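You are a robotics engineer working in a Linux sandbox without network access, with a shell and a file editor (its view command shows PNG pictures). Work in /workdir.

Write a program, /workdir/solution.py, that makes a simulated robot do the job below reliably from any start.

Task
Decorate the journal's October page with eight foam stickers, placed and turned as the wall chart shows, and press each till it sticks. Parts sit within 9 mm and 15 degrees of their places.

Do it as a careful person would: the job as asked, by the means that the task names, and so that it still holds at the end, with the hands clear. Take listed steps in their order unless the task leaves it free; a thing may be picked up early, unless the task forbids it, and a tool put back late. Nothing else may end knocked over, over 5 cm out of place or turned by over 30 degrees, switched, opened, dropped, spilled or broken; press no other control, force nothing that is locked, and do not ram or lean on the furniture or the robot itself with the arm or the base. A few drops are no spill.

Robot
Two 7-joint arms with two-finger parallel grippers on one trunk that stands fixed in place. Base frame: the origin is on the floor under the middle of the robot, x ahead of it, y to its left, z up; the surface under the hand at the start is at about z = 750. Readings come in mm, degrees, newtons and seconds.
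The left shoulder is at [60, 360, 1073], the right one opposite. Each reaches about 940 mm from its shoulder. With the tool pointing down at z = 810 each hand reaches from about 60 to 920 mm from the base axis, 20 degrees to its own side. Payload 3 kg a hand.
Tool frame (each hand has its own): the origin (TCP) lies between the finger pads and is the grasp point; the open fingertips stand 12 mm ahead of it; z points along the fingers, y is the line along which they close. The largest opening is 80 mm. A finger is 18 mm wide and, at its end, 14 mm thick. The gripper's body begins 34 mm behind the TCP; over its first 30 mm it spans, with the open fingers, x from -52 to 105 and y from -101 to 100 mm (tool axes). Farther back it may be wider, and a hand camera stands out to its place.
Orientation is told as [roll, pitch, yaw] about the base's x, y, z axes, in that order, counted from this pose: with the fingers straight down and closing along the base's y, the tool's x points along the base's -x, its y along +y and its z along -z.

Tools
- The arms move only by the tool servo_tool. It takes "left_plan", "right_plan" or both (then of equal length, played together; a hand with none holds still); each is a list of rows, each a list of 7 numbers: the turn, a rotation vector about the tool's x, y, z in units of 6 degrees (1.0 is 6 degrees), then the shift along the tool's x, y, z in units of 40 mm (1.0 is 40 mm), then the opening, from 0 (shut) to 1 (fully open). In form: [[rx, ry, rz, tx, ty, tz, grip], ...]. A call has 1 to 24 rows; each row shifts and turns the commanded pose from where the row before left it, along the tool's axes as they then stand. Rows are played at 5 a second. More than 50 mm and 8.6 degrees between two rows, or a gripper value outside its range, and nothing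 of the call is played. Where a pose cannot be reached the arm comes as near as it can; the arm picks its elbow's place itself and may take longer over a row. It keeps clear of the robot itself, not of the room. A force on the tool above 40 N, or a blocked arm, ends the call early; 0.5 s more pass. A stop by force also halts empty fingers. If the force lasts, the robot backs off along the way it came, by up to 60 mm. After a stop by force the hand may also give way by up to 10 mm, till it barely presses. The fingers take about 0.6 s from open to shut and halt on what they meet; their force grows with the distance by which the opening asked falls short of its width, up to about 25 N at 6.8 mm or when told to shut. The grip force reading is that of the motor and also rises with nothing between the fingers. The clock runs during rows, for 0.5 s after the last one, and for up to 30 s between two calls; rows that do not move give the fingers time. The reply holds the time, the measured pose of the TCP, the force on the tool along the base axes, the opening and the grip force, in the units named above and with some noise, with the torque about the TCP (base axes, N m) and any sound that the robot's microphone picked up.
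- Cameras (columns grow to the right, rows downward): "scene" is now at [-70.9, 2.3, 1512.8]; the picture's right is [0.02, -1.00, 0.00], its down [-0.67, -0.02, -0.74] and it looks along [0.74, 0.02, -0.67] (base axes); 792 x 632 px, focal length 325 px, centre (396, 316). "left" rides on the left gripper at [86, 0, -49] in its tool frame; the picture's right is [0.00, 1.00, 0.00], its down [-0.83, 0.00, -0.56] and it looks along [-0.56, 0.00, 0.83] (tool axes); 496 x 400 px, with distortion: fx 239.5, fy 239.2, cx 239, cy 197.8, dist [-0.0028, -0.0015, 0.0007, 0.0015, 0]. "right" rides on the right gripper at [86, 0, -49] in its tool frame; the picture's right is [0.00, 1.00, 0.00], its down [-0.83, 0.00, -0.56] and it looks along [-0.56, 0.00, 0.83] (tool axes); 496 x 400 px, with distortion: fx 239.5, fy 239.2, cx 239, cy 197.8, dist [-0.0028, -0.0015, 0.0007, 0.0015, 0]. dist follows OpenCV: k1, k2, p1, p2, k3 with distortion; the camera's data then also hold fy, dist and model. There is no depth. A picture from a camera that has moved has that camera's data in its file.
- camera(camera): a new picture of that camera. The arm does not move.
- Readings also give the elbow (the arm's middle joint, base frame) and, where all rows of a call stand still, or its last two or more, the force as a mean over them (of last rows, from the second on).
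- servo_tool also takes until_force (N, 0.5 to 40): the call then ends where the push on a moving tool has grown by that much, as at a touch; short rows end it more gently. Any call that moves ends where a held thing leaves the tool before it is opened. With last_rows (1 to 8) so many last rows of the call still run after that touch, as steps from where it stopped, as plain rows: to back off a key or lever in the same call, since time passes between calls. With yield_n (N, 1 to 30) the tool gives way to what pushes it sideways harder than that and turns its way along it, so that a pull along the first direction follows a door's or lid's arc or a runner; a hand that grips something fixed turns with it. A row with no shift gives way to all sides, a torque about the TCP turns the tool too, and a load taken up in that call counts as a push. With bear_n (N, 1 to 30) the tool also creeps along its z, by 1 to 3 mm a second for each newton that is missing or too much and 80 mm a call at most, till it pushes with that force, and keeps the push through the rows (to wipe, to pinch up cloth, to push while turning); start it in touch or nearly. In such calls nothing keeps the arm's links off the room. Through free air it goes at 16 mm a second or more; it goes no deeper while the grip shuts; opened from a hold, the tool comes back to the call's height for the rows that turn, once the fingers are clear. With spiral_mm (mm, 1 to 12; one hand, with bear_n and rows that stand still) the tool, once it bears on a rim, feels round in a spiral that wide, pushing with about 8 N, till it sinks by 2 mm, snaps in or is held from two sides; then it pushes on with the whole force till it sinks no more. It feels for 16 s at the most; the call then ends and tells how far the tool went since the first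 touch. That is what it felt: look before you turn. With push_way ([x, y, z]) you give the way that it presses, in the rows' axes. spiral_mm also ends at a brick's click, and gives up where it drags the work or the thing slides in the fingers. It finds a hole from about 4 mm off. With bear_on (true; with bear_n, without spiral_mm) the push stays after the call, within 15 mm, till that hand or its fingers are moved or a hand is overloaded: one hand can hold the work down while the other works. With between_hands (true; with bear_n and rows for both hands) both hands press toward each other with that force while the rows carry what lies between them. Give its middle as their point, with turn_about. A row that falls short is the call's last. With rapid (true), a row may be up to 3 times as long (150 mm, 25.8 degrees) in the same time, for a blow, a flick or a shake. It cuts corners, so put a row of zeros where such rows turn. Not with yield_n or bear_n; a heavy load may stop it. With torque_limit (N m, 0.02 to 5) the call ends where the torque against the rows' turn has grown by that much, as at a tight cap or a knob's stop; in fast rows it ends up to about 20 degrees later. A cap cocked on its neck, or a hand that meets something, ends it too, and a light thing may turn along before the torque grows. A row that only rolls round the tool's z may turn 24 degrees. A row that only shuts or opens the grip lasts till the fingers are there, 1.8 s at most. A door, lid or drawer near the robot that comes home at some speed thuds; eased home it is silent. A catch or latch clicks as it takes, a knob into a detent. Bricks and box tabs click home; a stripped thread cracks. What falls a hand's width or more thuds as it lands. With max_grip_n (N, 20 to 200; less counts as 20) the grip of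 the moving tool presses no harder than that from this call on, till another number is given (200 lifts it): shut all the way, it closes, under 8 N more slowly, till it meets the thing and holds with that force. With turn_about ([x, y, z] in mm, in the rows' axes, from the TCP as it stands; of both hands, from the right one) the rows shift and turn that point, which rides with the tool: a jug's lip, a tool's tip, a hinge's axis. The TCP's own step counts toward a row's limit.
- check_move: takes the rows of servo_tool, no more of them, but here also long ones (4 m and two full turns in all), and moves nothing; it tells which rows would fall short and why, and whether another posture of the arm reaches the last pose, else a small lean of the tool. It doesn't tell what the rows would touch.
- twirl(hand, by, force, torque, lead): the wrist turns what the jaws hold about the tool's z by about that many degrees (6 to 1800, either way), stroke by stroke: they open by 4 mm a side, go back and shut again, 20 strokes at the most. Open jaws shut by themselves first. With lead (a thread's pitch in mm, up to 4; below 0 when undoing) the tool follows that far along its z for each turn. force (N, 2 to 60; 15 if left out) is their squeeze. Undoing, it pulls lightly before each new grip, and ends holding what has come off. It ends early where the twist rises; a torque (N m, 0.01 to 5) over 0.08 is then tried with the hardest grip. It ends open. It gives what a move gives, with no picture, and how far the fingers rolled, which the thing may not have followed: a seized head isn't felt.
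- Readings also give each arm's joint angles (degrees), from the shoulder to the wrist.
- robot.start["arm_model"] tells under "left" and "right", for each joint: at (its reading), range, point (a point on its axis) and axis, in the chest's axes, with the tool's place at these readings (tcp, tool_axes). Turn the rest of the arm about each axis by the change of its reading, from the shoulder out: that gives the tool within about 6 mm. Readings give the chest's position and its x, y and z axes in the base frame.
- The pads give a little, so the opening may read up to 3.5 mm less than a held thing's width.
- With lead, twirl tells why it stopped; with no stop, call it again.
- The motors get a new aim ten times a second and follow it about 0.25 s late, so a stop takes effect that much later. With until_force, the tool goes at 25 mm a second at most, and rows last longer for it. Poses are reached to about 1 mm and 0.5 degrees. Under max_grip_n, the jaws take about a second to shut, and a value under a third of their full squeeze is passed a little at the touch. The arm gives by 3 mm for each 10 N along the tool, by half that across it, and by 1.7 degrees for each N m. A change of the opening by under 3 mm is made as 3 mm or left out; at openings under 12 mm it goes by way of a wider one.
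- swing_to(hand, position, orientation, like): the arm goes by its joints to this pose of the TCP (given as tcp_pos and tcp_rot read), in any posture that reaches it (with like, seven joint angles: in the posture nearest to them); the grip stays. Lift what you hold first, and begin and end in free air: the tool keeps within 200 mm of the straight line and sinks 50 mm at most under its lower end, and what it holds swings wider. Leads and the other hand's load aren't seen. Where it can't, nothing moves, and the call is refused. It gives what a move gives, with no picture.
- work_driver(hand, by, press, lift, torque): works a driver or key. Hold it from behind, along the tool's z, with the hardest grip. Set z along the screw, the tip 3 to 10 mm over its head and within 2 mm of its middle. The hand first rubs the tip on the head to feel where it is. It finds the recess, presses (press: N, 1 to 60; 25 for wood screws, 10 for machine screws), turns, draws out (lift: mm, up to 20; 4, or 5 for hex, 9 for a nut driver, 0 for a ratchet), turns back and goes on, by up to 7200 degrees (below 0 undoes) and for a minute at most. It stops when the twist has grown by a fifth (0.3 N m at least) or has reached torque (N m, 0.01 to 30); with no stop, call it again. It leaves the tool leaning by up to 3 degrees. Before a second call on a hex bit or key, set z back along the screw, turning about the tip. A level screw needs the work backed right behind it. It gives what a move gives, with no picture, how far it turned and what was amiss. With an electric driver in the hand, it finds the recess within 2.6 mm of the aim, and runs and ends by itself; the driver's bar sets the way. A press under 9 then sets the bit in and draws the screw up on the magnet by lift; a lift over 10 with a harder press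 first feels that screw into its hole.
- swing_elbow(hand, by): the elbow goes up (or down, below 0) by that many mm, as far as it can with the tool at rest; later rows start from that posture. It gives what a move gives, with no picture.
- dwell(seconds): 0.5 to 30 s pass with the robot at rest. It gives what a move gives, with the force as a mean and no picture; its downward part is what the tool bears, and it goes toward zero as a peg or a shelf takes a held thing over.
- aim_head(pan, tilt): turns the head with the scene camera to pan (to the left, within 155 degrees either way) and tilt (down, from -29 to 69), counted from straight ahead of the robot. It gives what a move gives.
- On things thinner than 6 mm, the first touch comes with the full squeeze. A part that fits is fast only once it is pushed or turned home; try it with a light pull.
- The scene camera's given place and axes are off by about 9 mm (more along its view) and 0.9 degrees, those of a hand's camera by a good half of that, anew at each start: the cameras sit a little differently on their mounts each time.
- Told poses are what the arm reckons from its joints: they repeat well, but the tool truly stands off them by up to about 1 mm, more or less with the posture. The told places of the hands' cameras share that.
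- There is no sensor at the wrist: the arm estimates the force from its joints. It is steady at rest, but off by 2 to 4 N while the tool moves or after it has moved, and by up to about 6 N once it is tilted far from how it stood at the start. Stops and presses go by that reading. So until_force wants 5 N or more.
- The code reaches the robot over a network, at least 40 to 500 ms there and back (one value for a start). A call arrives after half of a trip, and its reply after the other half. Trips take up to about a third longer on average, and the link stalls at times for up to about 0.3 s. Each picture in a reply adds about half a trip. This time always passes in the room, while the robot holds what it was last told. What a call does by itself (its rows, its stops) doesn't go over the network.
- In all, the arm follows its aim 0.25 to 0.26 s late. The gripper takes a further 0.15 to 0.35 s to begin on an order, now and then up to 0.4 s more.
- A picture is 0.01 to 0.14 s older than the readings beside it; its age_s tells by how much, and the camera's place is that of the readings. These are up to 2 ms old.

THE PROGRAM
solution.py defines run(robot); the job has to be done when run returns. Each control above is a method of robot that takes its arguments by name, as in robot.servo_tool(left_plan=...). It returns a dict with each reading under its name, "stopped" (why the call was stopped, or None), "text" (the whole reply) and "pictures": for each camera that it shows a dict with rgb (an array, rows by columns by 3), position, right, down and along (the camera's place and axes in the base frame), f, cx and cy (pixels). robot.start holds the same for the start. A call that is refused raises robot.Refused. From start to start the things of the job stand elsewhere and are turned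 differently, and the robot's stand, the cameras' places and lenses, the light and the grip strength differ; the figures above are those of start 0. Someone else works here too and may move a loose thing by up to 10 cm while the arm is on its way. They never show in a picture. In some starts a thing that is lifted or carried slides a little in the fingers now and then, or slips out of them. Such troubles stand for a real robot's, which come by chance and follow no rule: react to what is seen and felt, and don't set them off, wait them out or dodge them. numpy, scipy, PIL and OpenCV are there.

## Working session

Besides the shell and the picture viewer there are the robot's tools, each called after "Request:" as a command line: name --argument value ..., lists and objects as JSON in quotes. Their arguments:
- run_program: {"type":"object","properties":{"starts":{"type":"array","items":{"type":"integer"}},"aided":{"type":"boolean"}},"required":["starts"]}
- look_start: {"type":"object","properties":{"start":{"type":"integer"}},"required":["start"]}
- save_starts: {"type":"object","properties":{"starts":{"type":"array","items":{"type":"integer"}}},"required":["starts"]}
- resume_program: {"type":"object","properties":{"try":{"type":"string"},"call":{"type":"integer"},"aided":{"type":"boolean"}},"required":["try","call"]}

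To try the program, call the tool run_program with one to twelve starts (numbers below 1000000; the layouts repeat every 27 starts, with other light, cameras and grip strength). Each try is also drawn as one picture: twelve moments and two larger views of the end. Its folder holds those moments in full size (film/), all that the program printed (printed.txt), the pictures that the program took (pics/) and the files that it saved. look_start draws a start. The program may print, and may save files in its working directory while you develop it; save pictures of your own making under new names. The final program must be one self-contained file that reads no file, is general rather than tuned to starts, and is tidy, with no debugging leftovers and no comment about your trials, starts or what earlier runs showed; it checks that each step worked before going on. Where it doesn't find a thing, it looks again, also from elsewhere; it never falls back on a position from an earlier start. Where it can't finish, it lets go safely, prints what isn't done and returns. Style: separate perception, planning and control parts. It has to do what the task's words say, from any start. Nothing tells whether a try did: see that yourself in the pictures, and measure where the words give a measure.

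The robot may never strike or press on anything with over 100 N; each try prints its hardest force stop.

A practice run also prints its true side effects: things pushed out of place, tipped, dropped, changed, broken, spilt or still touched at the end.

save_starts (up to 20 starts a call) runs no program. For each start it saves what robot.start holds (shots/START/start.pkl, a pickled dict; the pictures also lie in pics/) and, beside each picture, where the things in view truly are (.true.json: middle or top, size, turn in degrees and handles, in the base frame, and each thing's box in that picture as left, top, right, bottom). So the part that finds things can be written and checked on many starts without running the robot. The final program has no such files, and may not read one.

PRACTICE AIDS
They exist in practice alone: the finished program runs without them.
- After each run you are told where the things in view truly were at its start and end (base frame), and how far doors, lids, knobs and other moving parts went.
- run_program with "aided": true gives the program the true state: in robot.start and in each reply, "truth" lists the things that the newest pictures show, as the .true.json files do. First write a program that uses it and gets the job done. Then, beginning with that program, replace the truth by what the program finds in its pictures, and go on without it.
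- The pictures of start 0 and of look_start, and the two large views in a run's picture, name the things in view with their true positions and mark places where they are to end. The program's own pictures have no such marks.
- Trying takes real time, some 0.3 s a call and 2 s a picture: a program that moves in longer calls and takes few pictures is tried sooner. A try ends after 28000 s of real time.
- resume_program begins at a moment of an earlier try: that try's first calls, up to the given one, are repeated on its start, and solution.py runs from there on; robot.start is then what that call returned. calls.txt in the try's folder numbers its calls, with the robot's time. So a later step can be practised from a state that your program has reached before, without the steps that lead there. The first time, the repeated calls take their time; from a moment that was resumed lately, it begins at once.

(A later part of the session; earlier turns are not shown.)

```bash
cd /workdir && ls && ls parts dev && wc -l parts/* && cat build.sh && cat parts/p0* parts/p1*
```

```text
__pycache__
build.sh
dev
parts
pics
runs
shots
solution.py
start0
view
dev:
base.py
brief.py
crop.py
debug.py
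e1.py
e10.py
e11.py
e12.py
e13.py
e14.py
e15.py
e2.py
e3.py
e4.py
e5.py
e6.py
e7.py
e8.py
e9.py
ed.py
errlog.py
errs.py
fin.py
geo.py
grips.py
knock.py
lib.py
mont.py
outl.pkl
parts_024
picof.py
presslog.py
set.pkl
sum.sh
t_back.py
t_back2.py
t_cal.py
t_cal2.py
t_cal3.py
t_cal4.py
t_cal5.py
t_cal6.py
t_cal7.py
t_cal8.py
t_chart.py
t_chart0.py
t_close.py
t_desk.py
t_draw.py
t_far.py
t_fit.py
t_gq.py
t_layer.py
t_lean.py
t_lolly.py
t_match.py
t_match2.py
t_out.py
t_pads.py
t_plan.py
t_plan2.py
t_set.py
t_shape.py
t_stereo.py

parts:
p0_head.py
p1_geometry.py
p2_view.py
p3_patterns.py
p4_chart.py
p5_desk.py
p6_planning.py
p7_control.py
p8_job.py
   55 parts/p0_head.py
  122 parts/p1_geometry.py
  157 parts/p2_view.py
  101 parts/p3_patterns.py
  169 parts/p4_chart.py
  146 parts/p5_desk.py
  392 parts/p6_planning.py
  178 parts/p7_control.py
  673 parts/p8_job.py
 1993 total
#!/bin/bash
cd /workdir; cat parts/p*.py > solution.py
for f in "$@"; do cat dev/$f.py >> solution.py; done
python3 -m py_compile solution.py && wc -l solution.py
"""Decorate the journal's October page with foam stickers, as the wall chart shows.

The chart is read with a hand camera: it gives the look, outline and place of every sticker
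and the lettering by which the page is recognised. Each sticker is then found, gripped by its
edges, laid on the page and measured there. When all lie right, each is pressed with a felt force.

Lengths are in mm, angles in degrees, forces in N; places are in the base frame unless said
otherwise. The parts of this file: geometry, perception, planning, control, and the job.
"""

from collections import Counter, defaultdict
from dataclasses import dataclass
from functools import cached_property, lru_cache
from itertools import chain, product
from typing import NamedTuple

import cv2
import numpy as np
from scipy import ndimage
from scipy.optimize import least_squares
from scipy.spatial import cKDTree
from scipy.spatial.transform import Rotation

HANDS = ("left", "right")
STICKER_COUNT = 8

# The things of the job.
TABLE_Z = 750.0
PAGE_SIZE = np.array([210.0, 140.0])   # from bottom to top, and across
PAGE_Z = TABLE_Z + 7.0                 # face of the page
RAIL_Z = TABLE_Z + 28.0                # top of the rack's rails
RAIL_WIDTH = 12.0
RACK_FLOOR_Z = TABLE_Z + 8.0
THICKNESS = 4.0                        # of a sticker
BORDER = 1.5                           # white rim of a sticker around what is seen of its print

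# The gripper, in tool axes.
FULL_OPENING = 80.0
TIP_REACH = 12.0                       # fingertips ahead of the TCP
FINGER_HALF_WIDTH = 9.0
FINGER_THICKNESS = 14.0
CAMERA_AT = np.array([86.0, 0.0, -49.2])
CAMERA_SLANT = 34.2                    # between the camera's view and the fingers


class Failure(Exception):
    """A step could not be done; the text says why."""


class OutOfReach(Failure):
    """An arm could not get to a pose, though it met nothing."""


class Impasse(Failure):
    """There is no use in trying the step again before something else has changed."""


# ---------------------------------------------------------------------------------------------
# Geometry
# ---------------------------------------------------------------------------------------------

def wrapped(angle):
    return (angle + 180.0) % 360.0 - 180.0


def heading(angle):
    """Level unit vectors at these angles from the x axis."""
    return np.stack([np.cos(np.radians(angle)), np.sin(np.radians(angle))], -1)


def bearing(vector):
    return np.degrees(np.arctan2(vector[..., 1], vector[..., 0]))


def turned(points, angle):
    """Plane points turned about the origin; points and angles broadcast."""
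    points = np.asarray(points, float)
    cos, sin = np.cos(np.radians(angle)), np.sin(np.radians(angle))
    x, y = points[..., 0], points[..., 1]
    return np.stack([cos * x - sin * y, sin * x + cos * y], -1)


def at_height(points, z):
    points = np.asarray(points, float)
    return np.concatenate([points, np.broadcast_to(z, points.shape[:-1])[..., None]], -1)


def unit(vectors):
    return vectors / np.maximum(np.linalg.norm(vectors, axis=-1, keepdims=True), 1e-9)


def grid(xs, ys):
    """All pairs of the two, indexed [x, y]."""
    return np.stack(np.meshgrid(xs, ys, indexing="ij"), -1)


def disc(diameter):
    return cv2.getStructuringElement(cv2.MORPH_ELLIPSE, (int(diameter) | 1,) * 2)


class Place(NamedTuple):
    """Where a flat thing lies: the middle of its face, its turn, and how it then leans.

    The thing's own x axis points to its top as the chart shows it, its y axis to its left.
    Its lean is a level rotation vector.
    """
    x: float
    y: float
    z: float
    turn: float
    lean_x: float = 0.0
    lean_y: float = 0.0

    @property
    def xy(self):
        return np.array([self.x, self.y])

    @property
    def lean(self):
        return np.hypot(self.lean_x, self.lean_y)

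    @property
    def tipping(self):
        return Rotation.from_rotvec([self.lean_x, self.lean_y, 0.0], degrees=True).as_matrix()

    def on_face(self, offsets):
        """Points in space, from level offsets from the middle that lean with the thing."""
        return np.array(self[:3]) + offsets @ self.tipping[:, :2].T

    def outward(self, points):
        """Plane points in the thing's own axes -> in the axes that the place is given in."""
        return self.xy + turned(points, self.turn)

    def inward(self, points):
        return turned(np.asarray(points) - self.xy, -self.turn)

    def carrying(self, other):
        """The place of a thing that is given relative to this one."""
        return Place(*self.outward(other.xy), self.z + other.z, self.turn + other.turn)

    def relative_to(self, frame):
        return Place(*frame.inward(self.xy), self.z - frame.z, wrapped(self.turn - frame.turn))

    def offset_from(self, other):
        """Level distance and difference in turn."""
        return np.linalg.norm(self.xy - other.xy), abs(wrapped(self.turn - other.turn))


# A hand's pose is an array [x, y, z, yaw, tilt]: the TCP, the turn about the vertical, and the
# lean about the closing axis, which so stays level. A positive tilt raises the hand's camera.

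def tool_axes(poses):
    """Matrices whose columns are the tool's x, y and z axes."""
    yaw, tilt = np.radians(poses[..., 3]), np.radians(poses[..., 4])
    cos_y, sin_y, cos_t, sin_t = np.cos(yaw), np.sin(yaw), np.cos(tilt), np.sin(tilt)
    return np.stack([np.stack([-cos_y * cos_t, -sin_y * cos_t, sin_t], -1),
                     np.stack([-sin_y, cos_y, 0 * yaw], -1),
                     np.stack([-cos_y * sin_t, -sin_y * sin_t, -cos_t], -1)], -1)


def hand_place(pose):
    """The level frame that rides with a hand: its y axis is the closing axis."""
    return Place(*pose[:4])


def raised(pose, by):
    return pose + [0.0, 0.0, by, 0.0, 0.0]


def tip_depth(tilt):
    """How far the fingers' lowest edge lies under the TCP."""
    tilt = np.radians(np.abs(tilt))
    return TIP_REACH * np.cos(tilt) + FINGER_HALF_WIDTH * np.sin(tilt)


def box_corners(low, high):
    return np.array(list(product(*zip(low, high))), float)
```

```bash
cd /workdir && cat parts/p2* parts/p3* parts/p4*
```

```text
# ---------------------------------------------------------------------------------------------
# Perception: pictures
# ---------------------------------------------------------------------------------------------

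def edge_sides(layer, fine, coarse, noise):
    detail = cv2.GaussianBlur(layer, (0, 0), fine) - cv2.GaussianBlur(layer, (0, 0), coarse)
    return detail / np.hypot(detail, noise)


class View:
    """A picture of a hand camera, with the pose of the tool that it was taken from."""

    def __init__(self, picture, opening, mount):
        """mount: how the camera sits off its told place; a shift in tool axes, and a roll."""
        self.picture, self.opening = picture, opening
        self.rgb = np.asarray(picture["rgb"], np.float32)
        self.lens = np.array([[picture["f"], 0, picture["cx"]],
                              [0, picture.get("fy", picture["f"]), picture["cy"]], [0, 0, 1]])
        self.distortion = np.array(picture.get("dist", np.zeros(5)), float)
        told = unit(np.array([picture["right"], picture["down"], picture["along"]], float))
        cos, sin = heading(CAMERA_SLANT)
        self.axes = told.T @ [[0, 1, 0], [-cos, 0, -sin], [-sin, 0, cos]]
        self.tcp = picture["position"] - self.axes @ CAMERA_AT
        self.eye = self.from_tool(CAMERA_AT + mount[:3])
        self.camera_axes = Rotation.from_euler("z", mount[3], degrees=True).as_matrix() @ told

    def with_mount(self, mount):
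        return View(self.picture, self.opening, mount)

    def from_tool(self, points):
        return self.tcp + points @ self.axes.T

    def pixels(self, points):
        """Column and row of base-frame points; far outside for what lies beside or behind."""
        local = (points - self.eye) @ self.camera_axes.T
        depth = np.maximum(local[..., 2], 0.3 * np.linalg.norm(local, axis=-1))
        x, y = local[..., 0] / depth, local[..., 1] / depth
        k1, k2, p1, p2, k3 = self.distortion
        r2 = np.minimum(x * x + y * y, 2.0)
        gain = 1 + r2 * (k1 + r2 * (k2 + r2 * k3))
        x, y = (x * gain + 2 * p1 * x * y + p2 * (r2 + 2 * x * x),
                y * gain + 2 * p2 * x * y + p1 * (r2 + 2 * y * y))
        pixels = np.stack([x, y], -1) * np.diag(self.lens)[:2] + self.lens[:2, 2]
        return np.where(local[..., 2:] > 0, pixels, -1e4)

    def rays(self, pixels):
        """Base-frame directions of pixels, of length 1 along the camera's view."""
        flat = cv2.undistortPoints(np.asarray(pixels, float).reshape(-1, 1, 2), self.lens,
                                   self.distortion)
        return at_height(flat[:, 0], 1.0) @ self.camera_axes

    def on_level(self, pixels, z):
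        rays = self.rays(pixels)
        return (self.eye + rays * (z - self.eye[2]) / np.minimum(rays[:, 2:], -1e-3))[:, :2]

    def sample(self, layer, points):
        """Values of a layer of the picture at a two-dimensional array of base-frame points."""
        return cv2.remap(layer, self.pixels(points).astype(np.float32), None, cv2.INTER_LINEAR)

    @cached_property
    def free(self):
        """1 where the hand's own fingers don't hide the scene."""
        free = np.ones(self.rgb.shape[:2], np.float32)
        inner = self.opening / 2
        pad = box_corners((-9.5, inner - 0.5, -11), (9.5, inner + 15, TIP_REACH + 0.5))
        shank = np.r_[box_corners((-9.5, inner + 3, -8), (9.5, inner + 17, -8)),
                      box_corners((-11, inner - 1, -40), (11, inner + 27, -40))]
        for side, part in product((-1, 1), (pad, shank)):
            corners = self.pixels(self.from_tool(part * [1, side, 1]))
            cv2.fillConvexPoly(free, cv2.convexHull(np.round(corners).astype(np.int32)), 0.0)
        return free

    @cached_property
    def logs(self):
        """Logarithms of red, green and blue: shade and colour cast only add to them."""
        return np.log(cv2.GaussianBlur(self.rgb, (0, 0), 0.6) + 10.0)

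    @cached_property
    def colour(self):
        """Red against green, yellow against blue, and brightness."""
        mix = np.float32([[1.0, -1.0, 0.0], [0.5, 0.5, -1.0], [0.2, 0.2, 0.2]])
        return self.logs @ mix.T

    @cached_property
    def tint(self):
        """Colour without brightness, which the edges of shadows hardly change."""
        return self.colour[..., :2].copy()

    @cached_property
    def relief(self):
        """Near 1 on the paler side of any edge, however faint, and near -1 on the other."""
        return edge_sides(self.logs.min(2), 0.7, 1.6, 0.01)

    @cached_property
    def ink(self):
        """How much darker than their surroundings thin strokes are."""
        ink = cv2.morphologyEx(self.logs[..., :2].mean(2), cv2.MORPH_BLACKHAT, disc(11))
        return cv2.GaussianBlur(ink, (0, 0), 0.7)


def first_edge(profile):
    """Where a profile that starts on a light ground first drops, to a fraction of a pixel."""
    drops = np.maximum(-np.diff(np.log(profile + 10.0)), 0.0)
    peak = int(np.argmax(drops > 0.4 * drops.max()))
    while peak + 1 < len(drops) and drops[peak + 1] > drops[peak]:
        peak += 1
    around = np.arange(max(peak - 2, 0), min(peak + 2, len(drops)))
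    return np.average(around + 0.5, weights=np.maximum(-np.diff(profile)[around], 1e-6))


def pad_marks(view, side):
    """Column of a black pad's innermost bump and row of its front edge, or None.

    The fingers must be open and seen against something evenly light.
    """
    grey = cv2.GaussianBlur(view.rgb.mean(2), (0, 0), 0.6)
    middle = view.pixels(view.from_tool(np.array([0.0, side * (view.opening / 2 + 3), 2.0])))
    left, top = np.maximum(np.round(middle - 55).astype(int), 0)
    window = grey[top:top + 110, left:left + 110]
    black, light = np.percentile(window, [4, 70])
    dark = (window < black + 0.3 * (light - black)).astype(np.uint8)
    count, labels, stats, _ = cv2.connectedComponentsWithStats(
        cv2.morphologyEx(dark, cv2.MORPH_OPEN, disc(7)))
    if light < 2 * black or count < 2:
        return None
    rows, columns = np.nonzero(labels == 1 + np.argmax(stats[1:, cv2.CC_STAT_AREA]))
    rows, columns = rows + top, columns + left
    if not 1000 < len(rows) < 5000:
        return None
    front, start = rows.min(), side * (np.min(side * columns) - 12)
    across = grey[front + 14:front + 30, start + side * np.arange(20)]
    bump = np.sort([first_edge(profile) for profile in across])[2:8].mean()
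    front_column = int(np.median(columns[rows <= front + 2]))
    along = grey[front - 8:front + 6, front_column - 4:front_column + 5].mean(1)
    ground = np.r_[across[:, :4].ravel(), along[:3]]
    if np.ptp(ground) > 0.2 * ground.mean():
        return None
    return start + side * bump, front - 8 + first_edge(along)


PAD_BUMP = np.array([-6.0, -2.1, 4.0])     # tool axes; y counts from the half opening
PAD_FRONT = np.array([9.0, 5.0, 9.3])


def measure_mount(view, marks):
    """How the camera truly sits on the hand, from where it sees the two pads; or None."""
    def misfit(mount):
        trial, errors = view.with_mount(mount), []
        for side, seen in marks.items():
            points = (np.array([PAD_BUMP, PAD_FRONT]) + [0, view.opening / 2, 0]) * [1, side, 1]
            errors.extend(np.diag(trial.pixels(view.from_tool(points))) - seen)
        return errors

    mount = least_squares(misfit, np.zeros(4)).x
    return mount if np.linalg.norm(mount[:3]) < 16 and abs(mount[3]) < 3 else None


# ---------------------------------------------------------------------------------------------
# Perception: finding known flat pictures
# ---------------------------------------------------------------------------------------------

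FINE = 2    # pixels per mm of the patterns cut from the chart


class Sighting(NamedTuple):
    place: Place
    score: float    # correlation with the pattern; 1 is a perfect match


def standardised(values):
    values = values - values.mean(0)
    return values.ravel() / max(np.linalg.norm(values), 1e-9)


class Pattern:
    """A flat picture of known size, cut from the chart, that can be looked for in views."""

    def __init__(self, layer, sheet, mask, middle, least_score):
        """layer: name of the views' layer that sheet is from; middle: in pixels of sheet."""
        self.layer, self.least_score = layer, least_score
        self.sure_score = least_score + 0.1     # for a match where nothing was expected
        self.sheet, self.mask, self.middle = np.atleast_3d(sheet), mask.astype(np.float32), middle
        self.points = (np.argwhere(mask) - middle) / FINE
        self.values = self.sheet[mask]
        self.radius = int(np.linalg.norm(self.points, axis=1).max()) + 2

    def stencil(self, turn):
        """The pattern so turned, at one pixel per mm: its mask and its standardised values."""
        span = np.arange(-self.radius, self.radius + 1)
        source = (self.middle + FINE * turned(grid(span, span), -turn))[..., ::-1]
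        source = source.astype(np.float32)
        mask = cv2.remap(self.mask, source, None, cv2.INTER_LINEAR) > 0.5
        soft = cv2.GaussianBlur(self.sheet, (0, 0), FINE)
        values = np.atleast_3d(cv2.remap(soft, source, None, cv2.INTER_LINEAR))
        values[mask] = standardised(values[mask]).reshape(-1, values.shape[2])
        return mask.astype(np.float32), values * mask[..., None]

    def search(self, view, around, reach, turn_range=180.0, squash=1.0, leniency=0.0):
        """The best sighting within reach of a place and in its plane, or None."""
        span = np.arange(-int(reach) - self.radius, int(reach) + self.radius + 1)
        points = around.on_face(grid(span, span))
        seen = view.sample(view.free, points) > 0.99
        if seen.sum() < 0.5 * len(self.points) / FINE ** 2:
            return None
        plan = np.atleast_3d(view.sample(getattr(view, self.layer), points))
        plan = (plan - np.median(plan[seen], 0)) * seen[..., None]
        plan = np.atleast_3d(cv2.GaussianBlur(plan, (0, 0), 0.8))
        channels, power = cv2.split(plan), np.sum(plan ** 2, 2)
        floor = 0.1 * self.values.var(0).sum()
        step = min(12.0, 200.0 / self.radius)
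        peaks = []
        for turn in around.turn + step * np.arange(-(turn_range // step), turn_range // step + 1):
            mask, values = self.stencil(turn)
            area = mask.sum()
            sums = sum(cv2.matchTemplate(channel, mask, cv2.TM_CCORR) ** 2 for channel in channels)
            spread = cv2.matchTemplate(power, mask, cv2.TM_CCORR) - sums / area
            score = (cv2.matchTemplate(plan, values, cv2.TM_CCORR)
                     / np.sqrt(np.maximum(spread, floor * area)))
            best = np.unravel_index(np.argmax(score), score.shape)
            middle = around.on_face(np.subtract(best, int(reach)))
            peaks.append((score[best], Place(*middle, turn, around.lean_x, around.lean_y)))
        peaks.sort(key=lambda peak: -peak[0])
        fits = [self.refine([view], place, squash=squash) for _, place in peaks[:3]]
        best = max(fits, key=lambda fit: fit.score)
        in_range = best.place.offset_from(around)[1] <= turn_range + step
        return best if in_range and best.score >= self.least_score - leniency else None

    def spread_out(self, place, view, squash):
        """The pattern's points at a place, narrowed along the viewing hand's closing axis."""
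        points = turned(self.points[::2], place.turn)
        closing = view.axes[:2, 1]
        return place.on_face(points + np.outer(points @ closing, closing) * (squash - 1.0))[None]

    def refine(self, views, place, free=("x", "y", "turn"), squash=1.0):
        """Fit some fields of the place so that the pattern agrees best with all the views."""
        shown = [view.sample(view.free, self.spread_out(place, view, squash))[0] > 0.99
                 for view in views]
        if min(part.mean() for part in shown) < 0.6:
            return Sighting(place, 0.0)
        wanted = np.concatenate([standardised(self.values[::2][part]) for part in shown])

        def observed(guess):
            return np.concatenate([standardised(view.sample(
                getattr(view, self.layer), self.spread_out(Place(*guess), view, squash))[0][part])
                for view, part in zip(views, shown)])

        steps = np.diag([0.4, 0.4, 0.4, 30.0 / self.radius, 2.0, 2.0])[np.isin(Place._fields, free)]
        guess = np.array(place, float)
        for _ in range(20):
            slopes = np.stack([observed(guess + s) - observed(guess - s) for s in steps], 1) / 2
            change = np.linalg.lstsq(slopes, wanted - observed(guess), rcond=None)[0]
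            guess += np.clip(change, -3, 3) @ steps
            if np.abs(change).max() < 0.03:
                break
        guess[3] = wrapped(guess[3])
        return Sighting(Place(*guess), float(observed(guess) @ wanted) / len(views))


# ---------------------------------------------------------------------------------------------
# Perception: the wall chart
# ---------------------------------------------------------------------------------------------

FRAME_MARGIN = 1.0    # from the page's edge to the middle of the line drawn around it


@dataclass(eq=False)
class Side:
    """A sticker as it shows from one side."""
    pattern: Pattern
    outline: np.ndarray     # closely spaced points of its convex outline, in its own axes


@dataclass(eq=False)
class Sticker:
    name: str
    goal: Place             # relative to the page
    face: Side
    back: Side
    up: Side                # the side that it was last seen from

    @property
    def pattern(self):
        return self.up.pattern

    @property
    def outline(self):
        return self.up.outline

    def lowest_at(self, place):
        """Height of the lowest point of its underside."""
        return place.on_face(turned(self.outline, place.turn))[:, 2].min() - THICKNESS


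def sharpened_corners(corners, ink):
    """Corners of a four-sided frame, from lines fitted along the middle of its strokes."""
    lines, offsets = [], np.arange(-5, 5.01, 0.25)
    for start, end in zip(corners, np.roll(corners, -1, 0)):
        normal = turned(unit(end - start), 90)
        along = start + np.linspace(0.08, 0.92, 40)[:, None] * (end - start)
        across = (along[:, None] + offsets[:, None] * normal).astype(np.float32)
        depth = cv2.remap(ink, across, None, cv2.INTER_LINEAR)
        weight = np.maximum(depth - 0.5 * depth.max(1, keepdims=True), 1e-9)
        stroke = along + np.outer(weight @ offsets / weight.sum(1), normal)
        dx, dy, x, y = cv2.fitLine(np.float32(stroke), cv2.DIST_HUBER, 0.3, 0.01, 0.01).ravel()
        lines.append(np.cross([x, y, 1], [x + dx, y + dy, 1]))
    crossings = np.cross(np.roll(lines, 1, 0), lines)
    return crossings[:, :2] / crossings[:, 2:]


def find_chart_frame(view):
    """Pixels of the corners of the page-shaped frame on the wall ahead, or None.

    Their order: bottom right, top right, top left, bottom left.
    """
    for level in (0.2, 0.14, 0.1, 0.07, 0.05):
        blank = (view.ink < level).astype(np.uint8)
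        for contour in cv2.findContours(blank, cv2.RETR_LIST, cv2.CHAIN_APPROX_SIMPLE)[0]:
            hull = cv2.convexHull(contour)
            if not max(2500, 0.85 * cv2.contourArea(hull)) < cv2.contourArea(contour) < 1e5:
                continue
            corners = cv2.approxPolyDP(hull, 0.03 * cv2.arcLength(hull, True), True)[:, 0]
            if len(corners) != 4:
                continue
            corners = sharpened_corners(corners.astype(float), view.ink)
            rays = view.rays(corners)
            on_wall = rays[:, [2, 1]] / rays[:, :1]
            order = np.argsort(bearing(on_wall - on_wall.mean(0)))
            sides = np.linalg.norm(on_wall[order] - np.roll(on_wall[order], -1, 0), axis=1)
            if abs(sides[::2].sum() / sides[1::2].sum() - PAGE_SIZE[0] / PAGE_SIZE[1]) < 0.12:
                return corners[order]
    return None


def triangulate(views, pixels):
    """The points that several views show at these pixels."""
    directions = unit(np.array([view.rays(seen) for view, seen in zip(views, pixels)]))
    across = np.eye(3) - directions[..., None] * directions[..., None, :]
    eyes = np.array([view.eye for view in views])[:, None, :, None]
    return np.linalg.solve(across.sum(0), (across @ eyes).sum(0))[..., 0]


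def flattened(layer, corners):
    """What lies within the chart's frame, indexed by the page's own x and y."""
    rows, columns = (PAGE_SIZE * FINE).astype(int)
    low, high = -FRAME_MARGIN * FINE - 0.5, (PAGE_SIZE + FRAME_MARGIN) * FINE - 0.5
    target = np.float32([[low, low], [low, high[0]], [high[1], high[0]], [high[1], low]])
    warp = cv2.getPerspectiveTransform(np.float32(corners), target)
    return cv2.warpPerspective(layer, warp, (columns, rows), flags=cv2.INTER_CUBIC)


def printed_area(colour, ink):
    """Where the flattened chart differs from its bare, unevenly lit paper."""
    colour = cv2.GaussianBlur(colour, (0, 0), 0.5 * FINE)
    inside = np.zeros(ink.shape, bool)
    inside[3 * FINE:-3 * FINE, 3 * FINE:-3 * FINE] = True
    tint = np.linalg.norm(colour[..., :2] - np.median(colour[..., :2], (0, 1)), axis=2)
    bold = ((tint > 0.15) | (ink > 0.2)).astype(np.uint8)
    bare = np.float32(inside & (cv2.dilate(bold, disc(6 * FINE)) == 0))
    weight = cv2.GaussianBlur(bare, (0, 0), 5 * FINE)[..., None] + 1e-12
    paper = cv2.GaussianBlur(colour * bare[..., None], (0, 0), 5 * FINE) / weight
    contrast = np.linalg.norm(colour - paper, axis=2)
    nearby = cv2.dilate(contrast, disc(3 * FINE))
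    return inside & (contrast > np.maximum(0.075, 0.4 * np.minimum(nearby, 0.6)))


def convex_outline(points, margin):
    """Points about half a mm apart on the convex hull of some points, grown by a margin."""
    ring = margin * heading(np.arange(0.0, 360.0, 15.0))
    hull = cv2.convexHull(np.float32(points))[:, 0]
    hull = cv2.convexHull(np.float32(hull[:, None] + ring).reshape(-1, 2))[:, 0]
    loop = np.r_[hull, hull[:1]]
    run = np.r_[0, np.cumsum(np.linalg.norm(np.diff(loop, axis=0), axis=1))]
    stations = np.arange(0, run[-1], 0.5)
    return np.stack([np.interp(stations, run, loop[:, axis]) for axis in (0, 1)], 1)


def printed_face(colour, shape):
    """The face of a sticker whose print has this shape in the flattened chart."""
    middle = np.argwhere(shape).mean(0)
    mask = cv2.dilate(np.uint8(shape), disc(2 * FINE)) > 0
    return Side(Pattern("tint", colour[..., :2].copy(), mask, middle, least_score=0.75),
                convex_outline((np.argwhere(shape) - middle) / FINE, BORDER))


def blank_back(shape):
    """The back of the same sticker: only its mirrored shape shows, paler than its surroundings."""
    mirrored = shape[:, ::-1]
    middle = np.argwhere(mirrored).mean(0)
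    foam = cv2.dilate(np.uint8(mirrored), disc(2 * BORDER * FINE))
    foam = np.float32(cv2.GaussianBlur(np.float32(foam), (0, 0), 0.7 * FINE) > 0.5)
    sheet = edge_sides(foam, 0.8 * FINE, 2.0 * FINE, 0.1)
    mask = cv2.dilate(foam, disc(4 * FINE)) > 0
    return Side(Pattern("relief", sheet, mask, middle, least_score=0.58),
                convex_outline((np.argwhere(mirrored) - middle) / FINE, BORDER))


def read_chart(view, corners):
    """The stickers, in reading order, and the page's lettering; None if they don't show well."""
    colour, ink = flattened(view.colour, corners), flattened(view.ink, corners)
    page_middle = (np.array(ink.shape) - 1) / 2
    printed = printed_area(colour, ink)
    joined = cv2.morphologyEx(printed.astype(np.uint8), cv2.MORPH_CLOSE, disc(2.5 * FINE))
    shapes, count = ndimage.label(joined, np.ones((3, 3)))
    lettering, found = np.zeros(ink.shape, np.uint8), []
    for shape in (shapes == label for label in range(1, count + 1)):
        if ndimage.distance_transform_edt(shape).max() > 5 * FINE:
            found.append(ndimage.binary_fill_holes(shape))
        elif shape.sum() > 15 * FINE ** 2:
            lettering |= shape
    if len(found) != STICKER_COUNT or not lettering.any():
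        return None
    stickers = []
    for shape in found:
        near = cv2.dilate(shape.astype(np.uint8), disc(8 * FINE)) > 0
        shape |= printed & near & (lettering == 0)
        face = printed_face(colour, shape)
        goal = Place(*(face.pattern.middle - page_middle) / FINE, THICKNESS, 0.0)
        down, across = PAGE_SIZE / 2 - goal.xy
        stickers.append(Sticker(
            f"the sticker for {across:.0f} mm from the page's left and {down:.0f} mm from its top",
            goal, face, blank_back(shape), up=face))
    stickers.sort(key=lambda sticker: -sticker.goal.x - 0.3 * sticker.goal.y)
    beside_stickers = cv2.dilate(np.uint8(np.any(found, 0)), disc(8 * FINE)) > 0
    mask = (cv2.dilate(lettering, disc(7 * FINE)) > 0) & ~beside_stickers
    return stickers, Pattern("ink", ink, mask, page_middle, least_score=0.6)
```

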